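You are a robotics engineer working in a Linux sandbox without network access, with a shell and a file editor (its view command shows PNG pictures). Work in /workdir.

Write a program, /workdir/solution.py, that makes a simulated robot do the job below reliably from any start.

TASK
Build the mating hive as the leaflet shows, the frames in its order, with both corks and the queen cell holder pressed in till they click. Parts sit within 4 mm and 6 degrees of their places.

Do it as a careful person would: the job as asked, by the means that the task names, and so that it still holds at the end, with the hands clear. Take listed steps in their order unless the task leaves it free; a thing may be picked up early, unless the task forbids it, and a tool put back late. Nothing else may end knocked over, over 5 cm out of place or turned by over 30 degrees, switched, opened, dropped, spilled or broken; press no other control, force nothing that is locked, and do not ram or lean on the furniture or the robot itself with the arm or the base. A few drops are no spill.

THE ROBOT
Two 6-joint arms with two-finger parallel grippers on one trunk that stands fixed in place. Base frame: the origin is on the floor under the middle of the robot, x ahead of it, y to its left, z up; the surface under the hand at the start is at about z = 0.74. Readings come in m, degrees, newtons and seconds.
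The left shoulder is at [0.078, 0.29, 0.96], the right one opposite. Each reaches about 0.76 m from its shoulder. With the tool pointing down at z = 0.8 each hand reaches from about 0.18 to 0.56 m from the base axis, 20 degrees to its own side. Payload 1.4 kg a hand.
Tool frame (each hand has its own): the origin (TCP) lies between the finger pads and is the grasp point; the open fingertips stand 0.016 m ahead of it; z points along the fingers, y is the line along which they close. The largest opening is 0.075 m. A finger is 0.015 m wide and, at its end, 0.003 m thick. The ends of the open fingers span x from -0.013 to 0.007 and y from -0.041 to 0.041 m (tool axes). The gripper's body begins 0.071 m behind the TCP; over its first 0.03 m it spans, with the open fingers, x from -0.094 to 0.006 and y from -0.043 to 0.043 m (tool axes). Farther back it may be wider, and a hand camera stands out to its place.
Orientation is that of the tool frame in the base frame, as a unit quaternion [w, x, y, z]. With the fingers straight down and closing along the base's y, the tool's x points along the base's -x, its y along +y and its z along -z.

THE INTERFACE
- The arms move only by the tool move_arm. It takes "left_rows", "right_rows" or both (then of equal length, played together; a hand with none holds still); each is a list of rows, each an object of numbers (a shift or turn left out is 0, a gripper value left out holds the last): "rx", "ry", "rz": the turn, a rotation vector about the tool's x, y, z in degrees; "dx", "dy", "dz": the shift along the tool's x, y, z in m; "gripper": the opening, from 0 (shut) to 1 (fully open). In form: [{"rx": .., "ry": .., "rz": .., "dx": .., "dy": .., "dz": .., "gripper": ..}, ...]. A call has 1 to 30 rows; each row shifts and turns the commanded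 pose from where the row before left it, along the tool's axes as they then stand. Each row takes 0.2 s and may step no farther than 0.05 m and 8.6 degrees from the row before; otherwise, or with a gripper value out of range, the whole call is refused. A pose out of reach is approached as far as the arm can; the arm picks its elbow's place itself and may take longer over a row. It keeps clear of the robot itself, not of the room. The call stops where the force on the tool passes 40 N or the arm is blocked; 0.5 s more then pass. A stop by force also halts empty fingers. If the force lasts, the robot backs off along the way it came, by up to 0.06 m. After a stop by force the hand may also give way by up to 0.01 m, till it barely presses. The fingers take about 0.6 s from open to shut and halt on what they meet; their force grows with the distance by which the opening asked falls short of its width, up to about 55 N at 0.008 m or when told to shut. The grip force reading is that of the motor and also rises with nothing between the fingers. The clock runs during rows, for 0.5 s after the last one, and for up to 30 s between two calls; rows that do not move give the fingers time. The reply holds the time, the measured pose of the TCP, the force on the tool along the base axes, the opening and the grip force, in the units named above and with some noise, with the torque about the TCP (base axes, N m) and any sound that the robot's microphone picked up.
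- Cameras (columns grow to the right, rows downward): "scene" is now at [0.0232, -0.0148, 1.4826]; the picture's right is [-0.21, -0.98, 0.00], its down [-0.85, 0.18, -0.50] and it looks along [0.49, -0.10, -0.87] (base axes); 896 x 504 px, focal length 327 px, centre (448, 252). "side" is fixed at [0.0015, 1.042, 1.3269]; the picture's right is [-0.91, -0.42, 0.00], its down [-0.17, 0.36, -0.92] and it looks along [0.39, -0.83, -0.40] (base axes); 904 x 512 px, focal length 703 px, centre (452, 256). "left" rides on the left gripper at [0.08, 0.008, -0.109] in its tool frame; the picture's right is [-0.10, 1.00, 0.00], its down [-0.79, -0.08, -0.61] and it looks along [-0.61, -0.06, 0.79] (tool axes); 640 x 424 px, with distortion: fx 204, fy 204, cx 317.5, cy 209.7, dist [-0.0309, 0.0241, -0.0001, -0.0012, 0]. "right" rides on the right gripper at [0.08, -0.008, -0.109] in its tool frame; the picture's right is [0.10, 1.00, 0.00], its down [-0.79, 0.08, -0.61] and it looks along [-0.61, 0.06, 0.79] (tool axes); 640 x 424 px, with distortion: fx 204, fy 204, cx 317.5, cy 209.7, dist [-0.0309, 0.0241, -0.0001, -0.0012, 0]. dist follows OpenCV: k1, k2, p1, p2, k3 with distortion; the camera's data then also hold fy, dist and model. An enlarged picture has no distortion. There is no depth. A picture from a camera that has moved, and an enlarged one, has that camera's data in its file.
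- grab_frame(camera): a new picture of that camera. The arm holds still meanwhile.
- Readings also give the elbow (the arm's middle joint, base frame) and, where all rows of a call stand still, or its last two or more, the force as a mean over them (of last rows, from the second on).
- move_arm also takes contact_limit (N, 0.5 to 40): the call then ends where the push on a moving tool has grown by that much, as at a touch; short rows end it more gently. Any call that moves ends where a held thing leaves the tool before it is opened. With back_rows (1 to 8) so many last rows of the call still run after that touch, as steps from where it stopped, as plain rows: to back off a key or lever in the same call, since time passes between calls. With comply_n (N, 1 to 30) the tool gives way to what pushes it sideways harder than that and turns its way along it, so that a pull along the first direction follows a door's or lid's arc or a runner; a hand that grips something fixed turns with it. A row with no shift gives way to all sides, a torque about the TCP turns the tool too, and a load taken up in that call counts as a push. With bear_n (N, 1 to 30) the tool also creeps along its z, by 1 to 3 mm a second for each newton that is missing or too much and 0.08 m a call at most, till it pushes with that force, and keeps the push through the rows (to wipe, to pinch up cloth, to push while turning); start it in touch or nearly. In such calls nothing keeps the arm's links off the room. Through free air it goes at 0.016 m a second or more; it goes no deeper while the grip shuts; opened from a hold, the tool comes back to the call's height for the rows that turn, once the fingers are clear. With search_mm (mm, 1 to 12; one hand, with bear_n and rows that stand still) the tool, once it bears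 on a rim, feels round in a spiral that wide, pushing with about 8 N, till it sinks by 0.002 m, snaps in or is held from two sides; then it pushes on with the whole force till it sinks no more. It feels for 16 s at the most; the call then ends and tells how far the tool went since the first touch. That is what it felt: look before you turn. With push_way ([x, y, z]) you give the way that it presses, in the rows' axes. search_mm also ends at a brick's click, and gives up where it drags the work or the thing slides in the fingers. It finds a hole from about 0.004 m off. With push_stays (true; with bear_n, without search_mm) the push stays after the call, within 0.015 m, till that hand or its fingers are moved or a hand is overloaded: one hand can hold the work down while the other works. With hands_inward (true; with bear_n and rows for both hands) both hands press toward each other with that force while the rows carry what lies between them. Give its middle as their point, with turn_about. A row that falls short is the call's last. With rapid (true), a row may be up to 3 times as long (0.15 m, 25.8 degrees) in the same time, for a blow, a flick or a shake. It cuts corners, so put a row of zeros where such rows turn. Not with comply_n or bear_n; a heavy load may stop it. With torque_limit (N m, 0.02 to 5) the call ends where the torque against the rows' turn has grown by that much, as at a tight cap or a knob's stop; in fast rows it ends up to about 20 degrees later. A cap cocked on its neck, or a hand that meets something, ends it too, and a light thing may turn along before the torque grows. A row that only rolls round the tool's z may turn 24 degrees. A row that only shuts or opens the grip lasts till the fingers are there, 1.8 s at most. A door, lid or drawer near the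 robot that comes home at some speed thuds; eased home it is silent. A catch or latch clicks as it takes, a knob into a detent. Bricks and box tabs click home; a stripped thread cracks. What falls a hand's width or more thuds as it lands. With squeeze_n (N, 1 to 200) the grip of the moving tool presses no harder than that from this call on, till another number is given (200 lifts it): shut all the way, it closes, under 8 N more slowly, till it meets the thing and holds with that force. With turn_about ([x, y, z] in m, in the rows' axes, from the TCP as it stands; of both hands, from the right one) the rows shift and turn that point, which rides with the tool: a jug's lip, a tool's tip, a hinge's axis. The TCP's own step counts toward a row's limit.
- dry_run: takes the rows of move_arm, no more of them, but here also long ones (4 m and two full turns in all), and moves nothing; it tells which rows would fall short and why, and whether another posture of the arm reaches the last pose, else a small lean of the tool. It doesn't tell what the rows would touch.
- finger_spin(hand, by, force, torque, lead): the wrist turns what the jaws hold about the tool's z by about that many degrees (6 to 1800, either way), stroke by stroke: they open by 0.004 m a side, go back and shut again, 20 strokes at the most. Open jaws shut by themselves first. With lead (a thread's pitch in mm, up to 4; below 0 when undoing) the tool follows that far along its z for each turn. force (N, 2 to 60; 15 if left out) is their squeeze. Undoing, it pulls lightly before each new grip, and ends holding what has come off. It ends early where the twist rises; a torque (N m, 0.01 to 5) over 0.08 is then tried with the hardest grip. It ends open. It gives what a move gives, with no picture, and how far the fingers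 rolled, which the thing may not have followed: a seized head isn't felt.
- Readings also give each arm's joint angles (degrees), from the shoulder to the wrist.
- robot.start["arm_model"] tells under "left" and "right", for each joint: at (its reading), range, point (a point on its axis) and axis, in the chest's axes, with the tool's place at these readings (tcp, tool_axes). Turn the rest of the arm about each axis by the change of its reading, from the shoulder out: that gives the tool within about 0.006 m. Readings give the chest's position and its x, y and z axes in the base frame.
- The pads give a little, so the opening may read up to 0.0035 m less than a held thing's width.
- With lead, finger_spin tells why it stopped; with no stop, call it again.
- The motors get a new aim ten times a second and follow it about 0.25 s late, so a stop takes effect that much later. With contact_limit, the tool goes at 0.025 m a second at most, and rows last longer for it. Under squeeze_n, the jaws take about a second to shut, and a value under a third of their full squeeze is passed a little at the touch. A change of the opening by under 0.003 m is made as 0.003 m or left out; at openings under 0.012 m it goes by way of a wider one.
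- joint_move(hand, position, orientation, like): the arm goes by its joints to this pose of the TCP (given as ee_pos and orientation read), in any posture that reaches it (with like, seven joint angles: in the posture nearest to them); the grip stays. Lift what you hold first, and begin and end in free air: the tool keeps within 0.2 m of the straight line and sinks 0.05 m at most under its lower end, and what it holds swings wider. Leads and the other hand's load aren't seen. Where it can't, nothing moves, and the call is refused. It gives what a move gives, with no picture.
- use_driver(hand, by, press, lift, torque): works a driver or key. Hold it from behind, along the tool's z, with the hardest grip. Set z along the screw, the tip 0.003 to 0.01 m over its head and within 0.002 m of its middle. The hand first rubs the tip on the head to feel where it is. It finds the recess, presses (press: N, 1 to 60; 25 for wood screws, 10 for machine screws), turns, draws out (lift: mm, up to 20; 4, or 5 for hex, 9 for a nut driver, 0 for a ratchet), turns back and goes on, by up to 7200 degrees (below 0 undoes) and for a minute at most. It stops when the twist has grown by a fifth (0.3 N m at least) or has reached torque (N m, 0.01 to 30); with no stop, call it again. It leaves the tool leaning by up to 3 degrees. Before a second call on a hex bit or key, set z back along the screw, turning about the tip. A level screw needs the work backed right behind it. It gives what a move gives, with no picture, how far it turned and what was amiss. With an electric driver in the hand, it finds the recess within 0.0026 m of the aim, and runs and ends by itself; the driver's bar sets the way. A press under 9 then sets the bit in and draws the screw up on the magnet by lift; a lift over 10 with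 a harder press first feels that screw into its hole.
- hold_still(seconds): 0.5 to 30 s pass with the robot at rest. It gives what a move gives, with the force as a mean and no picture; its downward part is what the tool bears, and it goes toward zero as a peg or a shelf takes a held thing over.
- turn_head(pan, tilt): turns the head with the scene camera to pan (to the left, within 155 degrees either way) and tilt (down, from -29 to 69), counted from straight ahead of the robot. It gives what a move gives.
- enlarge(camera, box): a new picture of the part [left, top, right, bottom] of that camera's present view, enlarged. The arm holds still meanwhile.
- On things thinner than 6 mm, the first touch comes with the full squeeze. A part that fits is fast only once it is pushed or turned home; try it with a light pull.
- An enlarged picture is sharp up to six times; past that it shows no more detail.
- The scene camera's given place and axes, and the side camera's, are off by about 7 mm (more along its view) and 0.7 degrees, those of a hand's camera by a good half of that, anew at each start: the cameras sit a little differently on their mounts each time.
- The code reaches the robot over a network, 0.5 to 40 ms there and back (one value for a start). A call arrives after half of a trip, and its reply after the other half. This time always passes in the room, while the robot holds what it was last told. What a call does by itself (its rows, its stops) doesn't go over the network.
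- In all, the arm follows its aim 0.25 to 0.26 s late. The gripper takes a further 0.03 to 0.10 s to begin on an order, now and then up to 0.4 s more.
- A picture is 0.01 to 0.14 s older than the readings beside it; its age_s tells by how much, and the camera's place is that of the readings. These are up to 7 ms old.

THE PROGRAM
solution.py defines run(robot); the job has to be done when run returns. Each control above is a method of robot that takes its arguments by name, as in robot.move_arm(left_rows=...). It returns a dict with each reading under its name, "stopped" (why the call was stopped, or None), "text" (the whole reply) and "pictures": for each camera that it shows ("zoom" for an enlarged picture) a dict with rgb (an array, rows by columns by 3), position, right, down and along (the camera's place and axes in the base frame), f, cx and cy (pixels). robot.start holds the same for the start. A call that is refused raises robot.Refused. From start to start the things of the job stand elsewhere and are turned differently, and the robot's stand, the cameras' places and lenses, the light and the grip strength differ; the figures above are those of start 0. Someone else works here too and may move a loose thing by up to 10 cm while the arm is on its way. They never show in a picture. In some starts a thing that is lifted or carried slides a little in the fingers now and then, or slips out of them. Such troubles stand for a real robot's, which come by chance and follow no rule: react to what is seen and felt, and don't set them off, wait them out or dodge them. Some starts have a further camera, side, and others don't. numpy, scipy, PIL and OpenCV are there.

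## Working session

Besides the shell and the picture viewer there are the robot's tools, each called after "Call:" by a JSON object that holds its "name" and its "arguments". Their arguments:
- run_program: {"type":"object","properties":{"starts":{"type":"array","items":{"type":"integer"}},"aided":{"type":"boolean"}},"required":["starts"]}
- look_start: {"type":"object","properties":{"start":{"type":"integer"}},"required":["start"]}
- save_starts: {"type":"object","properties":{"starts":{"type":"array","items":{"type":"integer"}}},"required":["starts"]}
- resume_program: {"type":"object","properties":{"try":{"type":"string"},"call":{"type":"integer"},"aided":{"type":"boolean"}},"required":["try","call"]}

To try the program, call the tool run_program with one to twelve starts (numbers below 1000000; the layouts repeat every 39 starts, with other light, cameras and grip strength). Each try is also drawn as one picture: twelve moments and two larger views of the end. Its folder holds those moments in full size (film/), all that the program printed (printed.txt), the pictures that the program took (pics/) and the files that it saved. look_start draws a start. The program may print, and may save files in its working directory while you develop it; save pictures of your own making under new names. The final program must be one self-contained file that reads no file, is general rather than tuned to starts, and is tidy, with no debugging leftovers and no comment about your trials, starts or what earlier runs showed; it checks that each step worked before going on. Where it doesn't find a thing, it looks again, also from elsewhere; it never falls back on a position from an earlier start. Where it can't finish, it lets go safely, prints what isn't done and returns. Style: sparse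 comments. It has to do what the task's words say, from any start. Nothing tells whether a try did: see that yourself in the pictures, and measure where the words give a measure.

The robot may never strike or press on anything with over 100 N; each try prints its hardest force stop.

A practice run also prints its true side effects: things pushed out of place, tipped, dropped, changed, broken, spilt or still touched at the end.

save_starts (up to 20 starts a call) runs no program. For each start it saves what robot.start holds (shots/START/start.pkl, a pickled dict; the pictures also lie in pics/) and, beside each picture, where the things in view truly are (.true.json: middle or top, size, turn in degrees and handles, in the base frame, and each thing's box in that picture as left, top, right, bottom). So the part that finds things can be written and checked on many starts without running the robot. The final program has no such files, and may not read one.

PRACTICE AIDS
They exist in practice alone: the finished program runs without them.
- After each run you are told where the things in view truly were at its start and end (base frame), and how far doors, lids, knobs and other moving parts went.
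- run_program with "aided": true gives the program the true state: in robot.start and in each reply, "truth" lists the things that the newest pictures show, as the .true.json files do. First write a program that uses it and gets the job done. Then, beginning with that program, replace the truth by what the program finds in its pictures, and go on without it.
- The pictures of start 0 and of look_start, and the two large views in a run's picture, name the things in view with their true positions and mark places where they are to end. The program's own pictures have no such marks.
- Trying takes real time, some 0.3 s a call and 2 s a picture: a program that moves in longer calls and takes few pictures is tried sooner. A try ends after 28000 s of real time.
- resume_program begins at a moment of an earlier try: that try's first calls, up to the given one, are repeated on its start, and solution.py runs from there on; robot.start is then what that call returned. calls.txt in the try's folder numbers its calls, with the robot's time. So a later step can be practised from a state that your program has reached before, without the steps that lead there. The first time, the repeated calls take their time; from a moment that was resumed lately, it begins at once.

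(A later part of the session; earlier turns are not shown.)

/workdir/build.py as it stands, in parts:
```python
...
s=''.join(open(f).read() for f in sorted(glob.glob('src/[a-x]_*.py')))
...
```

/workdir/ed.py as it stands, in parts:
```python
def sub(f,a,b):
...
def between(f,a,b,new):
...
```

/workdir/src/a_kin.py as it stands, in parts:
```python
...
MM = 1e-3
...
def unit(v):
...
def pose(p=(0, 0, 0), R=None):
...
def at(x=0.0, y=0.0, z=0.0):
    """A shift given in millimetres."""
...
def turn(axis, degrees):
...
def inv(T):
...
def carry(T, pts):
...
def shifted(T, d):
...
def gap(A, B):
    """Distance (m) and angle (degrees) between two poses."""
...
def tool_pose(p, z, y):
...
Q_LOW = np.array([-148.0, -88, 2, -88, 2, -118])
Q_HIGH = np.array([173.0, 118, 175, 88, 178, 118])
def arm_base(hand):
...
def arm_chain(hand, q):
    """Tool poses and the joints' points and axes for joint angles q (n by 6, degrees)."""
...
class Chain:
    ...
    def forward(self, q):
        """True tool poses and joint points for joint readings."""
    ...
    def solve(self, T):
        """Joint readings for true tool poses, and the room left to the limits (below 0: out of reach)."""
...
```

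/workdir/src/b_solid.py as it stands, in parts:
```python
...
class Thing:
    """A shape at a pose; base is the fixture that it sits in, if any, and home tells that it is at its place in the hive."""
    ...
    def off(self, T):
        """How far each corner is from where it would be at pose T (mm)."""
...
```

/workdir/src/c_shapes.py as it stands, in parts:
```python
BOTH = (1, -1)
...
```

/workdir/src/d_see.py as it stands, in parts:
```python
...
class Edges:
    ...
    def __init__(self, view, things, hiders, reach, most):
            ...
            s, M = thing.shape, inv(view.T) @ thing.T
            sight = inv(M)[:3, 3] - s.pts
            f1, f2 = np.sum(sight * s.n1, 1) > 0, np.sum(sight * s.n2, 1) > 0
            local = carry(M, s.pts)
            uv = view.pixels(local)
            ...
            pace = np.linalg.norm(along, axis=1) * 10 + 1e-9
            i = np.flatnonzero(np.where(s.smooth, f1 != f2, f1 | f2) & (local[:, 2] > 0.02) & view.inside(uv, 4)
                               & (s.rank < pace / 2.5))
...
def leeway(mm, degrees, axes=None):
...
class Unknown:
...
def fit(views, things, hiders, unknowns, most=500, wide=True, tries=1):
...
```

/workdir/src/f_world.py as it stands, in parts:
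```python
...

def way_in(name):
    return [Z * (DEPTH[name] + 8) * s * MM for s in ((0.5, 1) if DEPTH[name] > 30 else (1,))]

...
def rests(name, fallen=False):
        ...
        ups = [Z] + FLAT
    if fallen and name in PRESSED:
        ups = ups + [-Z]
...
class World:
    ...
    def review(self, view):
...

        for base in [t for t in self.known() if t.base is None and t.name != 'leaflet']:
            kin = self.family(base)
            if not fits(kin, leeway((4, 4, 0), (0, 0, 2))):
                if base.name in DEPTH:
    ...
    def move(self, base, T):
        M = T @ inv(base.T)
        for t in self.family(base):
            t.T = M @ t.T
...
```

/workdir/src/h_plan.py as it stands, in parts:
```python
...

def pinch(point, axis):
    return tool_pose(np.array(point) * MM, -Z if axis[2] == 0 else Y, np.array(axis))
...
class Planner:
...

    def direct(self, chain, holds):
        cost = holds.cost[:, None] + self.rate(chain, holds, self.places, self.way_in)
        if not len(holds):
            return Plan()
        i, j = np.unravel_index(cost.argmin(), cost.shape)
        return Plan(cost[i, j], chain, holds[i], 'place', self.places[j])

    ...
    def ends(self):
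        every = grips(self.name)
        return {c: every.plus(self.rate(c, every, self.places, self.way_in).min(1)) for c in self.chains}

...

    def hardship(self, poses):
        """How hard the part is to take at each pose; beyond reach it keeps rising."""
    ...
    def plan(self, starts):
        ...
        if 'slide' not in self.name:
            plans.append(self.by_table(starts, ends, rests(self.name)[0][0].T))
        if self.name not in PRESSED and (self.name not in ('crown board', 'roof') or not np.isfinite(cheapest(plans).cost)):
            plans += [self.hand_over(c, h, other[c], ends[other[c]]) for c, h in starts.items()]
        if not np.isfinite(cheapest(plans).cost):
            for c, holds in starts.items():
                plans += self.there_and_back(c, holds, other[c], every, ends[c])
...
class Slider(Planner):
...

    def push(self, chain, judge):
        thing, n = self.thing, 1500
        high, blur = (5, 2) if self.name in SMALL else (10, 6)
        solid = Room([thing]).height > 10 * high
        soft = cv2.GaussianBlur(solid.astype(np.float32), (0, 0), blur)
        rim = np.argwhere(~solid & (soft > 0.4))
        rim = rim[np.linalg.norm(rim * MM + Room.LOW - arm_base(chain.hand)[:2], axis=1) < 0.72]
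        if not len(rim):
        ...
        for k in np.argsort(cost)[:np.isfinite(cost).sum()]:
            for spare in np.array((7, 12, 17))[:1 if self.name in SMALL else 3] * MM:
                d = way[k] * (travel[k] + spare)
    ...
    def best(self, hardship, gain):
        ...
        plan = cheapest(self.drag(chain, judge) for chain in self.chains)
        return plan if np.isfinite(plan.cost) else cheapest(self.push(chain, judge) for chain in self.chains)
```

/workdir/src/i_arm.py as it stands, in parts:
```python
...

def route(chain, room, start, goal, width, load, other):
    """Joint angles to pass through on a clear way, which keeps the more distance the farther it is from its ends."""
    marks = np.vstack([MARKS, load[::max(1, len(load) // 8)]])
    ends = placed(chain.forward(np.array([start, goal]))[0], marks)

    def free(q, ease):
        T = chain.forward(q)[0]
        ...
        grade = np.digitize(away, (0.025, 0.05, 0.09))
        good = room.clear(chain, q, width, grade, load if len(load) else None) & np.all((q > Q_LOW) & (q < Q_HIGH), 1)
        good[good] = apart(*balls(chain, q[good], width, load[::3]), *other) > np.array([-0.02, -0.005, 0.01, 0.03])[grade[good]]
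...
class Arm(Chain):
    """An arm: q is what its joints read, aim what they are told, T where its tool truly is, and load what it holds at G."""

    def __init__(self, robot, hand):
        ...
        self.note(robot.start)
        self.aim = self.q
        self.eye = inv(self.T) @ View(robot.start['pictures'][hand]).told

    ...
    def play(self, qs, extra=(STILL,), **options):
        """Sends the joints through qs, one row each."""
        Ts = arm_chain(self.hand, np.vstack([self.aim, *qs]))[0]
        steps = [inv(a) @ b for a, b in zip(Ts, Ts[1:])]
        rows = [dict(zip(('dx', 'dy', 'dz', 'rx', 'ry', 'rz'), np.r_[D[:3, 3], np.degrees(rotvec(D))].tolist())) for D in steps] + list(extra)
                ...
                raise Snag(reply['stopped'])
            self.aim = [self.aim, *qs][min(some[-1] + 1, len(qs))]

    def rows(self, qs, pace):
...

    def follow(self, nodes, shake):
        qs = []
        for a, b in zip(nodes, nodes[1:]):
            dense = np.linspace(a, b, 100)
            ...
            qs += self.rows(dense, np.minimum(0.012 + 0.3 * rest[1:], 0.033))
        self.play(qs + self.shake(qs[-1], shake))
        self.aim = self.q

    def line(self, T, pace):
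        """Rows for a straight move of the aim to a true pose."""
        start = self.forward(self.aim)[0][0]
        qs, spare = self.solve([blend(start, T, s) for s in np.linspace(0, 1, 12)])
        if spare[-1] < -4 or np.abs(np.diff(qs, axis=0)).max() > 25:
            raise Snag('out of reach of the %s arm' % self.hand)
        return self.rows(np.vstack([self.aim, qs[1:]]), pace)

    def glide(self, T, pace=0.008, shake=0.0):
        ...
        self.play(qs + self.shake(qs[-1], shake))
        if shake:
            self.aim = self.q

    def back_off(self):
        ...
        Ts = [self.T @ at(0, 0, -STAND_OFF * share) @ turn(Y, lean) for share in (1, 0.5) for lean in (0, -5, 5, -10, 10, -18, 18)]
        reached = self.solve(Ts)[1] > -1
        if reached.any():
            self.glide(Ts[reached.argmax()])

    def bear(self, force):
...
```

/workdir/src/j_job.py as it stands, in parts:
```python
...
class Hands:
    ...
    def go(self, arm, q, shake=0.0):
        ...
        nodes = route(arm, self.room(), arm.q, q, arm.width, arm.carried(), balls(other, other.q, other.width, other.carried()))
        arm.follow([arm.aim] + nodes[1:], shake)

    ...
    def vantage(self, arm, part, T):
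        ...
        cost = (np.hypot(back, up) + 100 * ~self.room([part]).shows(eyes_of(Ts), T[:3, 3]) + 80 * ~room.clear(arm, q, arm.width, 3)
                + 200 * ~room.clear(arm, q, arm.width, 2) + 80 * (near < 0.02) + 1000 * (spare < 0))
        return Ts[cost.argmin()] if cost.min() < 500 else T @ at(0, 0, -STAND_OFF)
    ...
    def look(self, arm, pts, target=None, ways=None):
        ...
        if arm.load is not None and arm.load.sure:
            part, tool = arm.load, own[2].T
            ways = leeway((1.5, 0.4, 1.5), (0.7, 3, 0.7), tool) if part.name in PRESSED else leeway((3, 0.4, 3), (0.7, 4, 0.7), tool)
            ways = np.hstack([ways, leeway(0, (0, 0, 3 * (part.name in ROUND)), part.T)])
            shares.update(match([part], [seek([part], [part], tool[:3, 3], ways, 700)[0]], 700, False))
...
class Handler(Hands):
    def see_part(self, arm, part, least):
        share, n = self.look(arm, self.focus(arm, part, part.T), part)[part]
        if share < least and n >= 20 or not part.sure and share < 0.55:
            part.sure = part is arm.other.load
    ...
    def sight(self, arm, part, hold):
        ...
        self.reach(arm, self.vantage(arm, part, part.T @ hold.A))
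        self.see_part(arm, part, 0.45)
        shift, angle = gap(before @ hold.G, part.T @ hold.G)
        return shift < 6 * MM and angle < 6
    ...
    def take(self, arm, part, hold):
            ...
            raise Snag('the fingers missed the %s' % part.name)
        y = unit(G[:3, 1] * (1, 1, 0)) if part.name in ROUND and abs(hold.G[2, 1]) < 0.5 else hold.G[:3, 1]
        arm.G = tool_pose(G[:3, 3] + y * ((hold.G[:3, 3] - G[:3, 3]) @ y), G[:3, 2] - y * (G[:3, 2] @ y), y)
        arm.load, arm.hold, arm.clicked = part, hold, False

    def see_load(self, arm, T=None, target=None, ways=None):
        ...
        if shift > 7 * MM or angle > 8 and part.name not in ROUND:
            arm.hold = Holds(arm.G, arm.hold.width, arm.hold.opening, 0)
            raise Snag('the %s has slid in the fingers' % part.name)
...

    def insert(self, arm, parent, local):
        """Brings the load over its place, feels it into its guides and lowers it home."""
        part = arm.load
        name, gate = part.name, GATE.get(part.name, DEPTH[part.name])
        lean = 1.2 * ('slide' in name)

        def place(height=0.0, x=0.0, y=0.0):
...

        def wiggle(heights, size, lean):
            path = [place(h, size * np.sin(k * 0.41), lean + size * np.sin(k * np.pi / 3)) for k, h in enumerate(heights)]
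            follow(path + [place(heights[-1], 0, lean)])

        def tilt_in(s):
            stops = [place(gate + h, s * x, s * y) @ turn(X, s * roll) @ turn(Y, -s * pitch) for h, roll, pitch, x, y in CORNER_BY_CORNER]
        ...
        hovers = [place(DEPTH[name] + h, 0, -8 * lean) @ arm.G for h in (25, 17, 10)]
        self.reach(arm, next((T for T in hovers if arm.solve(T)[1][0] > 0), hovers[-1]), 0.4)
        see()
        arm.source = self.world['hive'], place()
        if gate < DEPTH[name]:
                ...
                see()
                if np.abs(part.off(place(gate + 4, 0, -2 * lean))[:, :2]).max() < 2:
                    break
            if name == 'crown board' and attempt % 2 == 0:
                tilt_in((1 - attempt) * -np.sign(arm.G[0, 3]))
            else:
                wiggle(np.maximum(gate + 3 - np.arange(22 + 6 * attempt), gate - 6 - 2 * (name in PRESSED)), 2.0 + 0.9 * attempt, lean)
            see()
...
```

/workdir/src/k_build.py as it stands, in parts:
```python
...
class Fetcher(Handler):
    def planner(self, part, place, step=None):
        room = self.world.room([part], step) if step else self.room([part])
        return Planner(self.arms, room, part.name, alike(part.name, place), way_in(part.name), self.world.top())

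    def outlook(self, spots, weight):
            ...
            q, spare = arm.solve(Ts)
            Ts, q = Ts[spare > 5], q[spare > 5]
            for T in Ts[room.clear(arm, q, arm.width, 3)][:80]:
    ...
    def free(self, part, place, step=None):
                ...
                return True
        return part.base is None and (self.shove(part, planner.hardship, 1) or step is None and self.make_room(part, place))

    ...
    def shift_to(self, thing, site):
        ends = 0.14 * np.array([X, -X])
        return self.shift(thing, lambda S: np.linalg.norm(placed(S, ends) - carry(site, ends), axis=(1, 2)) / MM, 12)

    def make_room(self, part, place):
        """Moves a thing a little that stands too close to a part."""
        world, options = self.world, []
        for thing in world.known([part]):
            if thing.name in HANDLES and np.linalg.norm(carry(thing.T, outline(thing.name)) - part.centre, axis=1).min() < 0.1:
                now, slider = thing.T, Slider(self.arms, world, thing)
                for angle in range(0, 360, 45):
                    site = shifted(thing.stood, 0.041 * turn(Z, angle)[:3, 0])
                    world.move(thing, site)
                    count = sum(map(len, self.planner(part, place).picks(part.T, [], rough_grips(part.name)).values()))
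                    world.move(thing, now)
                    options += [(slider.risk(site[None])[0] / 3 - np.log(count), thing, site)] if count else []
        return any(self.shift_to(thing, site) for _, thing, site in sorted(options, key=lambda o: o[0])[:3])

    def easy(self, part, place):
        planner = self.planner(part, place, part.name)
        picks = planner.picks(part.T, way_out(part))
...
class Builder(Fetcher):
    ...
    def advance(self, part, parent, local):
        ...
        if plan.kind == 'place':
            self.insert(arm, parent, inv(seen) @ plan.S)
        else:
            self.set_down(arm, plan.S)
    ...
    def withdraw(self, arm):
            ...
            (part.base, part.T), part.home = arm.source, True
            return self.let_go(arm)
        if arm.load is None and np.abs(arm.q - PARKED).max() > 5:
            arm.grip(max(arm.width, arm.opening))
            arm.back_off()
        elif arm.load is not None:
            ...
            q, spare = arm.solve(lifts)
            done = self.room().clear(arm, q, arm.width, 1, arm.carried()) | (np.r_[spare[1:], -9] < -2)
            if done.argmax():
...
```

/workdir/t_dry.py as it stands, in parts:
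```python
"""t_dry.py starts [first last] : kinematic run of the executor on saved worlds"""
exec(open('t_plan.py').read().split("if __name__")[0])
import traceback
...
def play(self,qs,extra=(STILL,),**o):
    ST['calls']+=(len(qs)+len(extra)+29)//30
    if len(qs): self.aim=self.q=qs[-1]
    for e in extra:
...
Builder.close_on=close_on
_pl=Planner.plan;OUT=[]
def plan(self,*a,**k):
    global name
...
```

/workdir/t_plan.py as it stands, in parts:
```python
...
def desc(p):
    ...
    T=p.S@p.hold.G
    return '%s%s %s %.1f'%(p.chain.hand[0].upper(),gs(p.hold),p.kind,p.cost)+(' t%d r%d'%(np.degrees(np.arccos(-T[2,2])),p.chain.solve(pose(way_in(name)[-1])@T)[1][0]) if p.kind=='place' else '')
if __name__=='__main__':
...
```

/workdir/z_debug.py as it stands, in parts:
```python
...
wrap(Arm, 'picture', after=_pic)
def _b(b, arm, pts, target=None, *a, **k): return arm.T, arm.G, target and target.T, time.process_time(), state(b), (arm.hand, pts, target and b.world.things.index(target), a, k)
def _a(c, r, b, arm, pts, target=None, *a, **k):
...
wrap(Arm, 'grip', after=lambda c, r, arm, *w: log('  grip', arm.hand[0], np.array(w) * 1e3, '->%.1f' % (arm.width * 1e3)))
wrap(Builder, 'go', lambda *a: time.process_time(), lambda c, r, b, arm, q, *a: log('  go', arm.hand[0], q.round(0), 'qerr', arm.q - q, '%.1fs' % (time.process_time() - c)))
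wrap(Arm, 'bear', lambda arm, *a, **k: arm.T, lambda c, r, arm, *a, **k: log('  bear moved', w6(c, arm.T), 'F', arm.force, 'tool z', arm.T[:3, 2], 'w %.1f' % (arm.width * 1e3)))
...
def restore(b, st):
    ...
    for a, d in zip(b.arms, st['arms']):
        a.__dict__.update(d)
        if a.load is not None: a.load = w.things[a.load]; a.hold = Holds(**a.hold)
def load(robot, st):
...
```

```bash
cd /workdir; cp -r src src_old5; cat ed.py; cat > e5.py <<'E'
from ed import *
# ---- A: the true command
sub('i','''    """An arm: q is what its joints read, aim what they are told, T where its tool truly is, and load what it holds at G."""''',
'''    """An arm: its joints read q, are told aim and stay short of it by sag; its tool is truly at T and holds load at G."""''')
sub('i','''        self.aim = self.q
        self.eye''','''        self.aim, self.sag = self.q, np.zeros(6)
        self.eye''')
sub('i','''        Ts = arm_chain(self.hand, np.vstack([self.aim, *qs]))[0]
''','''        aims = [self.aim] + [bent(q + self.sag) for q in qs]
        Ts = arm_chain(self.hand, np.array(aims))[0]
''')
sub('i','''            self.aim = [self.aim, *qs][min(some[-1] + 1, len(qs))]
''','''            self.aim = aims[min(some[-1] + 1, len(qs))]
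''')
sub('i','''    def follow(self, nodes, shake):
        qs = []
''','''    def follow(self, nodes, shake):
        qs, nodes = [], [self.aim - self.sag] + nodes
''')
sub('i','''        self.play(qs + self.shake(qs[-1], shake))
        self.aim = self.q

    def line''','''        self.play(qs + self.shake(qs[-1], shake))
        self.sag = self.aim - self.q

    def line''')
sub('i','''        start = self.forward(self.aim)[0][0]
''','''        first = self.aim - self.sag
        start = self.forward(first)[0][0]
''')
sub('i','np.vstack([self.aim, qs[1:]]), pace)','np.vstack([first, qs[1:]]), pace)')
sub('i','''        if shake:
            self.aim = self.q
''','''        caught = gap(self.T, T)[0] > 5 * MM and self.force[2] > 8
        if shake and not caught:
            self.sag = self.aim - self.q
''')
sub('i','''        reached = self.solve(Ts)[1] > -1
        if reached.any():
            self.glide(Ts[reached.argmax()])
''','''        spare = self.solve(Ts)[1].clip(max=3)
        if spare.max() > -3:
            self.glide(Ts[spare.argmax()])
''')
sub('i','''def route(chain''','''def bent(q):
    """Keeps the joints within their ranges and the elbow a little bent, since the force readings run wild where it is straight."""
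    return (q + max(25 - q[2], 0) * np.array([0, -0.49, 1, -0.51, 0, 0])).clip(Q_LOW + 0.3, Q_HIGH - 0.3)


def route(chain''')
sub('i','''    ends = placed(chain.forward(np.array([start, goal]))[0], marks)
''','''    ends = placed(chain.forward(np.array([start, goal]))[0], marks)
    low = np.r_[Q_LOW[:2], min(34, start[2], goal[2]) - 0.5, Q_LOW[3:]]
''')
sub('i','(q > Q_LOW) & (q < Q_HIGH), 1)','(q > low) & (q < Q_HIGH), 1)')
sub('j','arm.follow([arm.aim] + nodes[1:], shake)','arm.follow(nodes[1:], shake)')
sub('j','80 * (near < 0.02) + 1000 * (spare < 0))','80 * (near < 0.02) + 20 * (7 - spare).clip(0) + 1000 * (spare < 1))')
sub('k','(np.r_[spare[1:], -9] < -2)','(np.r_[spare[1:], -9] < 0)')
sub('k','Ts, q = Ts[spare > 5], q[spare > 5]','Ts, q = Ts[spare > 8], q[spare > 8]')

# ---- C: faces seen edge on
sub('d','''            sight = inv(M)[:3, 3] - s.pts
            f1, f2 = np.sum(sight * s.n1, 1) > 0, np.sum(sight * s.n2, 1) > 0
''','''            sight = inv(M)[:3, 3] - s.pts
            f1, f2 = [np.sum(sight * n, 1) / np.linalg.norm(sight, axis=1) for n in (s.n1, s.n2)]
''')
sub('d','np.where(s.smooth, f1 != f2, f1 | f2) &','np.where(s.smooth, f1 * f2 < 0, np.maximum(f1, f2) > 0.06) &')

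# ---- B: the held part stays square to the fingers
sub('j','''            part, tool = arm.load, own[2].T
''','''            part, tool = arm.load, own[2].T
            part.T = tool @ inv(squared(part.name, arm.G, arm.hold))
''')
sub('j','''        y = unit(G[:3, 1] * (1, 1, 0)) if part.name in ROUND and abs(hold.G[2, 1]) < 0.5 else hold.G[:3, 1]
        arm.G = tool_pose(G[:3, 3] + y * ((hold.G[:3, 3] - G[:3, 3]) @ y), G[:3, 2] - y * (G[:3, 2] @ y), y)
        arm.load, arm.hold, arm.clicked = part, hold, False
''','''        arm.load, arm.G, arm.hold, arm.clicked = part, squared(part.name, G, hold), hold, False
''')
sub('j','arm.hold = Holds(arm.G, arm.hold.width, arm.hold.opening, 0)','arm.hold = Holds(squared(part.name, arm.G, arm.hold), arm.hold.width, arm.hold.opening, 0)')
sub('h','''def pinch(point''','''def squared(name, G, hold):
    """The tool's pose G in a part's frame, once the fingers have centred the part and turned it square to them."""
    y = unit(G[:3, 1] * (1, 1, 0)) if name in ROUND and abs(hold.G[2, 1]) < 0.5 else hold.G[:3, 1]
    return tool_pose(G[:3, 3] + y * ((hold.G[:3, 3] - G[:3, 3]) @ y), G[:3, 2] - y * (G[:3, 2] @ y), y)


def pinch(point''')

# ---- insertion
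sub('j','''    def insert(self, arm, parent, local):
        """Brings the load over its place, feels it into its guides and lowers it home."""''',
'''    def insert(self, arm, parent, local, seat):
        """Brings the load over its place, feels it into its guides and lowers it to local, from where it settles on its seat."""''')
sub('j','''        def wiggle(heights, size, lean):
            path = [place(h, size * np.sin(k * 0.41), lean + size * np.sin(k * np.pi / 3)) for k, h in enumerate(heights)]
''','''        def wiggle(heights, size, lean):
            twist = np.degrees((size - 2) * MM / max(part.shape.radius, 0.06))
            path = [place(h, size * np.sin(k * 0.41), lean + size * np.sin(k * np.pi / 3)) @ turn(Z, twist * np.sin(k * 0.7))
                    for k, h in enumerate(heights)]
''')
sub('j','''        self.reach(arm, next((T for T in hovers if arm.solve(T)[1][0] > 0), hovers[-1]), 0.4)
        see()
''','''        hover = next((T for T in hovers if arm.solve(T)[1][0] > 7), hovers[-1])
        for T in [shifted(hover, (-0.13, 0, 0.01))] * (name == 'roof') + [hover]:
            self.reach(arm, T, 0.4)
            see()
''')
sub('j','''                see()
                if np.abs(part.off(place(gate + 4, 0, -2 * lean))[:, :2]).max() < 2:
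''','''                see()
                if above() > gate + 16:
                    raise Snag('the %s is caught on its way in' % name)
                if np.abs(part.off(place(gate + 4, 0, -2 * lean))[:, :2]).max() < 2:
''')
sub('j','''gate - 6 - 2 * (name in PRESSED)), 2.0''','''gate - sink), 2.0''')
sub('j','''        lean = 1.2 * ('slide' in name)
''','''        lean, sink = 1.2 * ('slide' in name), 11 if name == 'roof' else 8 if name in PRESSED else 6
''')
sub('j','''        self.let_go(arm)
        self.confirm(arm, part, place)
''','''        self.let_go(arm)
        part.T = parent.T @ seat @ inv(place()) @ part.T
        self.confirm(arm, part, lambda: parent.T @ seat)
''')
sub('k','''            self.insert(arm, parent, inv(seen) @ plan.S)
''','''            end = inv(seen) @ plan.S
            self.insert(arm, parent, end, min(alike(part.name, local), key=lambda T: gap(T, end)[1]))
''')

# ---- roof
sub('f','''def way_in(name):''','''def landings(name, T):
    """The poses in which a part may be let go at its place. The roof may be set on one eave first, where the arm is too short."""
    tilts = [at(0, 68 * s, 10) @ turn(X, -s * a) @ at(0, -68 * s, -10) for a in (3, 6, 9) for s in BOTH if name == 'roof']
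    return [S @ tilt for S in alike(name, T) for tilt in [np.eye(4)] + tilts]


def way_in(name):''')
sub('k',"part.name, alike(part.name, place), way_in","part.name, landings(part.name, place), way_in")
sub('h','''        cost = holds.cost[:, None] + self.rate(chain, holds, self.places, self.way_in)
        if not len(holds):
            return Plan()
''','''        if not len(holds):
            return Plan()
        cost = holds.cost[:, None] + self.placing(chain, holds)
''')
sub('h','''    def direct(self''','''    def placing(self, chain, holds):
        return self.rate(chain, holds, self.places, self.way_in) + 24 * np.linalg.norm(self.places[:, 2, :2], axis=1)

    def direct(self''')
sub('h','every.plus(self.rate(c, every, self.places, self.way_in).min(1))','every.plus(self.placing(c, every).min(1))')
between('h','    def hardship(self','    def plan(self','''    def hardship(self, poses, holds=None):
        """How hard the part is to take at each pose, with any hold or with those listed by arm; beyond reach it keeps rising."""
        if holds is None:
            every = grips(self.name, True)
            every = every[every.G[:, :3, 2] @ poses[0, 2, :3] < -0.3]
            holds = dict.fromkeys(self.chains, every[np.random.default_rng(0).permutation(len(every))[:250]])
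        holds = {c: h for c, h in holds.items() if len(h)}
        spare = np.max([[c.solve(S @ h.G)[1].max() for S in poses] for c, h in holds.items()], 0)
        far = 120 * (np.min([np.linalg.norm(poses[:, :3, 3] - arm_base(c.hand), axis=1) for c in holds], 0) - 0.55).clip(0)
        cost = 30 - spare.clip(max=15) / 4
        best = np.argsort(cost + far, kind='stable')[:120]
        for c, h in holds.items():
            cost[best] = np.minimum(cost[best], (h.cost[:, None] + self.rate(c, h, poses[best], [0.03 * Z])).min(0))
        return cost + far

''')
sub('h','''            plans.append(self.by_table(starts, ends, rests(self.name)[0][0].T))
        if self.name not in PRESSED and (self.name not in ('crown board', 'roof') or not np.isfinite(cheapest(plans).cost)):
            plans += [self.hand_over(c, h, other[c], ends[other[c]]) for c, h in starts.items()]
        if not np.isfinite(cheapest(plans).cost):
''','''            plans += [self.by_table(starts, ends, group[0].T) for group in rests(self.name)]
        if self.name not in PRESSED + ('roof',) and (self.name != 'crown board' or not np.isfinite(cheapest(plans).cost)):
            plans += [self.hand_over(c, h, other[c], ends[other[c]]) for c, h in starts.items()]
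        if self.name != 'roof' and not np.isfinite(cheapest(plans).cost):
''')
sub('h','''    def push(self, chain, judge):
        thing, n = self.thing, 1500
        high, blur = (5, 2) if self.name in SMALL else (10, 6)
        solid = Room([thing]).height > 10 * high
        soft = cv2.GaussianBlur(solid.astype(np.float32), (0, 0), blur)
''','''    def push(self, chain, judge, high):
        """A push with the fingertips at some height (mm) over the table."""
        thing, n = self.thing, 1500
        solid = Room([thing]).height > 10 * high
        soft = cv2.GaussianBlur(solid.astype(np.float32), (0, 0), 2 if self.name in SMALL else 6)
''')
sub('h',"axis=1) < 0.72]","axis=1) < 0.76]")
sub('h',"for spare in np.array((7, 12, 17))[:1 if self.name in SMALL else 3] * MM:","for spare in np.array((7,) if self.name in SMALL else (7, 12, 17, 24)) * MM:")
sub('h','''        return plan if np.isfinite(plan.cost) else cheapest(self.push(chain, judge) for chain in self.chains)''',
'''        levels = (5,) if self.name in SMALL else (10, 62) if self.name == 'roof' else (10,)
        return plan if np.isfinite(plan.cost) else cheapest(self.push(chain, judge, high) for chain in self.chains for high in levels)''')
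sub('k','''        return part.base is None and (self.shove(part, planner.hardship, 1) or''','''        hardship = functools.partial(planner.hardship, holds=planner.ends() if part.name == 'roof' else None)
        return part.base is None and (self.shove(part, hardship, 1) or''')

# ---- D: making room
sub('f','''        M = T @ inv(base.T)
''','''        M = T @ np.linalg.inv(base.T)
''')
between('k','    def make_room(self','    def easy(self','''    def make_room(self, part, place):
        """Moves a thing a little that stands too close to a part."""
        world, options = self.world, []
        for thing in world.known([part]):
            if thing.name in HANDLES and np.linalg.norm(carry(thing.T, outline(thing.name)) - part.centre, axis=1).min() < 0.1:
                now = thing.T
                sites = np.array([shifted(thing.stood @ turn(Z, yaw), 0.041 * turn(Z, way)[:3, 0]) for way in range(0, 360, 30) for yaw in (-16, -8, 0, 8, 16)])
                risk = Slider(self.arms, world, thing).risk(sites) + [gap(site, now)[1] / 10 for site in sites]
                for k in np.flatnonzero(risk < risk.min() + 9):
                    world.move(thing, sites[k])
                    ease = sum(np.exp(-h.cost / 3).sum() for h in self.planner(part, place).picks(part.T, [], rough_grips(part.name)).values())
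                    options += [(risk[k] / 3 - np.log(ease), thing, sites[k])] if ease else []
                world.move(thing, now)
        return any(self.shift_to(thing, site) for _, thing, site in sorted(options, key=lambda o: o[0])[:4])

''')
sub('k','''        ends = 0.14 * np.array([X, -X])
''','''        ends = 0.14 * np.outer(BOTH, Y if thing.name == 'rack' else X)
''')

# ---- F: corks
sub('f','''    if fallen and name in PRESSED:''','''    if fallen and name == 'holder':''')
sub('j','''        self.see_part(arm, part, 0.45)
''','''        self.see_part(arm, part, 0.45, part.name == 'cork' and part.base is None and abs(part.T[2, 2]) > 0.95)
''')
sub('j','''    def see_part(self, arm, part, least):
        share, n = self.look(arm, self.focus(arm, part, part.T), part)[part]
''','''    def see_part(self, arm, part, least, either_way=False):
        share, n = self.look(arm, self.focus(arm, part, part.T), part)[part]
        if either_way:
            over = Thing(part.name, part.shape, part.T @ pose(2 * part.shape.centre) @ turn(X, 180))
            hiders = self.world.known([part]) + arm.body()
            other, m = fit([arm.view], [over], hiders, [Unknown([over], over.centre, slack(part))], tries=2)[over]
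            if (other - 0.5) * m > (share - 0.5) * n + 10 * part.T[2, 2]:
                part.T, share, n = over.T, other, m
''')

# ---- G: review
sub('f','''        for base in [t for t in self.known() if t.base is None and t.name != 'leaflet']:
            kin = self.family(base)
''','''        things = [t for t in self.known() if t.name != 'leaflet']
        fit([view], things, [self.platform], [Unknown([view], view.T[:3, 3], leeway(2, 0.15))], 120)
        for base in [t for t in things if t.base is None]:
            kin = self.family(base)
''')
E
python3 e5.py && grep -n 'centre' src/b_solid.py | head -5; cat dev2.py build.py
```

```text
def sub(f,a,b):
    f=f if '.' in f else next(x for x in __import__('glob').glob('src/%s_*.py'%f))
    s=open(f).read(); assert s.count(a)==1,(f,s.count(a),a); open(f,'w').write(s.replace(a,b))
def between(f,a,b,new):
    f=f if '.' in f else next(x for x in __import__('glob').glob('src/%s_*.py'%f))
    s=open(f).read(); i=s.index(a); j=s.index(b,i+1) if b else len(s); open(f,'w').write(s[:i]+new+s[j:])
104:        self.centre = (self.low + self.high) / 2
116:    def centre(self):
117:        return carry(self.T, self.shape.centre)
import glob
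for f in sorted(glob.glob('src/[a-x]_*.py')): exec(compile(open(f).read(),f,'exec'))
exec(open('dev.py').read())
"""build.py [final] | [last=N] [skip=a,b] [ck=path] [extra=file]"""
import sys,glob,zlib,base64
a=dict(x.split('=') if '=' in x else (x,1) for x in sys.argv[1:])
s=''.join(open(f).read() for f in sorted(glob.glob('src/[a-x]_*.py')))
if 'final' not in a:
    s+=open('z_debug.py').read()
    s+='\nLAST=%s\nSKIP=[%s]\n'%(a.get('last',99),a.get('skip',''))
    s+='CAP=%s\n'%a.get('cap',5400)
    import pickle
    s+='PER=%r\n'%{tuple(pickle.load(open('shots/%s/start.pkl'%k,'rb'))['left_ee_pos']):v for k,v in eval(a.get('per','{}')).items()}
    if 'ck' in a:
        import pickle
        st=pickle.load(open(a['ck'],'rb'))
        for h in st['lens']: st['lens'][h]['rgb']=st['lens'][h]['rgb']*0
        print('resume at call',st['n'])
        s+='import zlib,base64\nCKPT=zlib.decompress(base64.b85decode(%r))\n'%base64.b85encode(zlib.compress(pickle.dumps(st)))
    else: s+='CKPT=None\n'
    if 'extra' in a: s+=open(a['extra']).read()
compile(s,'solution.py','exec')
open('solution.py','w').write(s)
```

```bash
cd /workdir; python3 - <<'E'
from ed import *
sub('t_dry.py','if len(qs): self.aim=self.q=qs[-1]','if len(qs): self.aim=self.q=bent(qs[-1])')
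sub('t_dry.py','_pl=Planner.plan;','Handler.see_part=lambda s,a,p,*k:setattr(p,"sure",True)\n_pl=Planner.plan;')
sub('t_plan.py',"' t%d r%d'%(np.degrees(np.arccos(-T[2,2])),","' tilt%.0f t%d r%d'%(np.degrees(np.arccos(min(1,p.S[2,2]))),np.degrees(np.arccos(-T[2,2])),")
sub('z_debug.py',"q.round(0), 'qerr', arm.q - q,","q.round(0), 'qerr', arm.q - q, 'sag', arm.sag,")
sub('z_debug.py',"""    bad = [""","""    if getattr(SPY.__dict__.get('truth'), '__len__', None): s += truth_line(b, [arm.load, target])
    bad = [""")
sub('z_debug.py',"def _b(b, arm","""def truth_line(b, ts):
    out = ''
    for t in ts:
        if t is None: continue
        c = [(np.linalg.norm(np.array(e['middle']) - t.centre), e) for e in SPY.truth if 'middle' in e and t.name.split()[0] in str(e.get('name'))]
        if c:
            d, e = min(c, key=lambda x: x[0]); out += ' T:%s%s' % (t.name[:4], (t.centre - e['middle']) * 1e3)
    return out
def _b(b, arm""")
sub('z_debug.py',"        a.__dict__.update(d)\n","        a.__dict__.update(d)\n")
E
python3 -c "
import json,glob
f=glob.glob('/workdir/shots/3/pics/*scene*true.json')[0];d=json.load(open(f));print(type(d));print([(e) for e in (d if isinstance(d,list) else d['things'])][:2]); print([e['name'] for e in (d if isinstance(d,list) else d['things'])])"; cat par.sh; sed -i 's/    b=mk(s);hive=b.world\[.hive.\];print/    b=mk(s);hive=b.world["hive"];print/' t_dry.py; time v=1 ./par.sh t_dry.py 0,2,5,6,7,8,9,11,12,13 1,3,4,10,14,15,16,17,18,19 18 18 2>&1 | grep -E '==|roof|Error|Trace|line ' | cut -c1-260
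```

```text
<class 'dict'>
[{'name': 'side wall', 'centre': [0.465, 0.172, 0.794], 'size': [0.228, 0.01, 0.092], 'yaw': -99.0, 'tilt': 0, 'foot_top_z': [0.748, 0.84], 'box': [253, 210, 366, 243]}, {'name': 'side wall', 'centre': [0.513, 0.165, 0.794], 'size': [0.228, 0.01, 0.092], 'yaw': -99.0, 'tilt': 0, 'foot_top_z': [0.748, 0.84], 'box': [255, 193, 365, 225]}]
['side wall', 'side wall', 'entrance wall', 'entrance slide', 'vent wall', 'vent slide', 'frame feeder', 'honey frame', 'dark comb frame', 'dark comb frame', 'dark comb frame', 'honey frame', 'wax sheet frame', 'dummy board', 'crown board', 'hive roof']
#!/bin/bash
# par.sh script listA listB [args]
s=$1;a=$2;b=$3;shift 3
OMP_NUM_THREADS=1 python3 $s $a "$@" > /tmp/a.txt 2>&1 & OMP_NUM_THREADS=1 python3 $s $b "$@" > /tmp/b.txt 2>&1; wait; cat /tmp/a.txt /tmp/b.txt | sed -E 's/ +/ /g; s/\[ /[/g; s/\. / /g; s/\.\]/]/g'
== start 0 [0.54 -0.13]
roof R(0,0,62)y place 2.9 tilt3 t30 r12 19 6 3s 
== start 2 [0.49 -0.14]
roof R(0,0,62)y place 1.9 tilt0 t45 r19 17 6 1s 
== start 5 [0.49 -0.28]
roof NONE > NONE > push > SHOVE roof [659 -717] [46 81] -19deg 102.5>79.2 > NONE > NONE > push > SHOVE roof [705 -636] [-27 64] -25deg 79.2>51.8 > NONE > R(20,0,62)y set down 15.1 > R(0,0,58)y place 2.1 tilt3 t3 r9 51 9 20s 
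== start 6 [0.57 -0.19]
roof NONE > R(-17,0,60)y place 28.2 tilt9 t60 r13 18 6 2s 
== start 7 [0.49 -0.14]
roof R(0,0,62)y place 1.3 tilt0 t30 r18 19 6 2s 
== start 8 [0.44 -0.14]
roof R(0,0,62)y place 0.9 tilt0 t15 r13 18 6 2s 
== start 9 [0.6 -0.19]
roof NONE > NONE > push > SHOVE roof [716 -566] [-95 -35] +22deg 77.9>21.5 > R(0,0,62)y place 6.6 tilt9 t45 r12 29 6 6s 
== start 11 [0.45 -0.09]
roof R(0,0,62)y place 1.3 tilt0 t30 r22 18 6 1s 
== start 12 [0.44 -0.14]
roof R(0,0,58)y place 0.7 tilt0 t0 r10 17 6 2s 
== start 13 [0.44 -0.24]
roof R(0,0,62)y place 1.1 tilt0 t15 r12 18 6 2s 
== start 1 [0.44 -0.18]
roof R(0,0,62)y place 1.3 tilt0 t30 r18 17 6 2s 
== start 3 [0.45 -0.15]
roof R(0,0,62)y place 1.0 tilt0 t14 r12 17 6 1s 
== start 4 [0.44 -0.25]
roof R(0,0,62)y place 3.5 tilt0 t45 r9 18 6 2s 
== start 10 [0.54 -0.19]
roof R(0,0,62)y place 4.6 tilt6 t45 r14 18 6 2s 
== start 14 [0.48 -0.21]
roof R(0,0,62)y place 2.6 tilt0 t45 r12 18 6 2s 
== start 15 [0.44 -0.08]
roof R(20,0,62)y place 8.7 tilt0 t14 r6 18 6 4s 
== start 16 [0.43 -0.14]
roof R(0,0,62)y place 1.3 tilt0 t30 r21 17 6 2s 
== start 17 [0.54 -0.18]
roof NONE > R(0,0,62)y place 3.1 tilt0 t30 r11 18 6 2s 
== start 18 [0.43 -0.14]
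roof R(0,0,62)y place 0.8 tilt0 t15 r14 18 6 2s 
== start 19 [0.43 -0.25]
roof R(0,0,62)y place 3.1 tilt0 t45 r10 18 6 1s 
real	3m46.531s
user	6m29.620s
sys	0m3.384s
```

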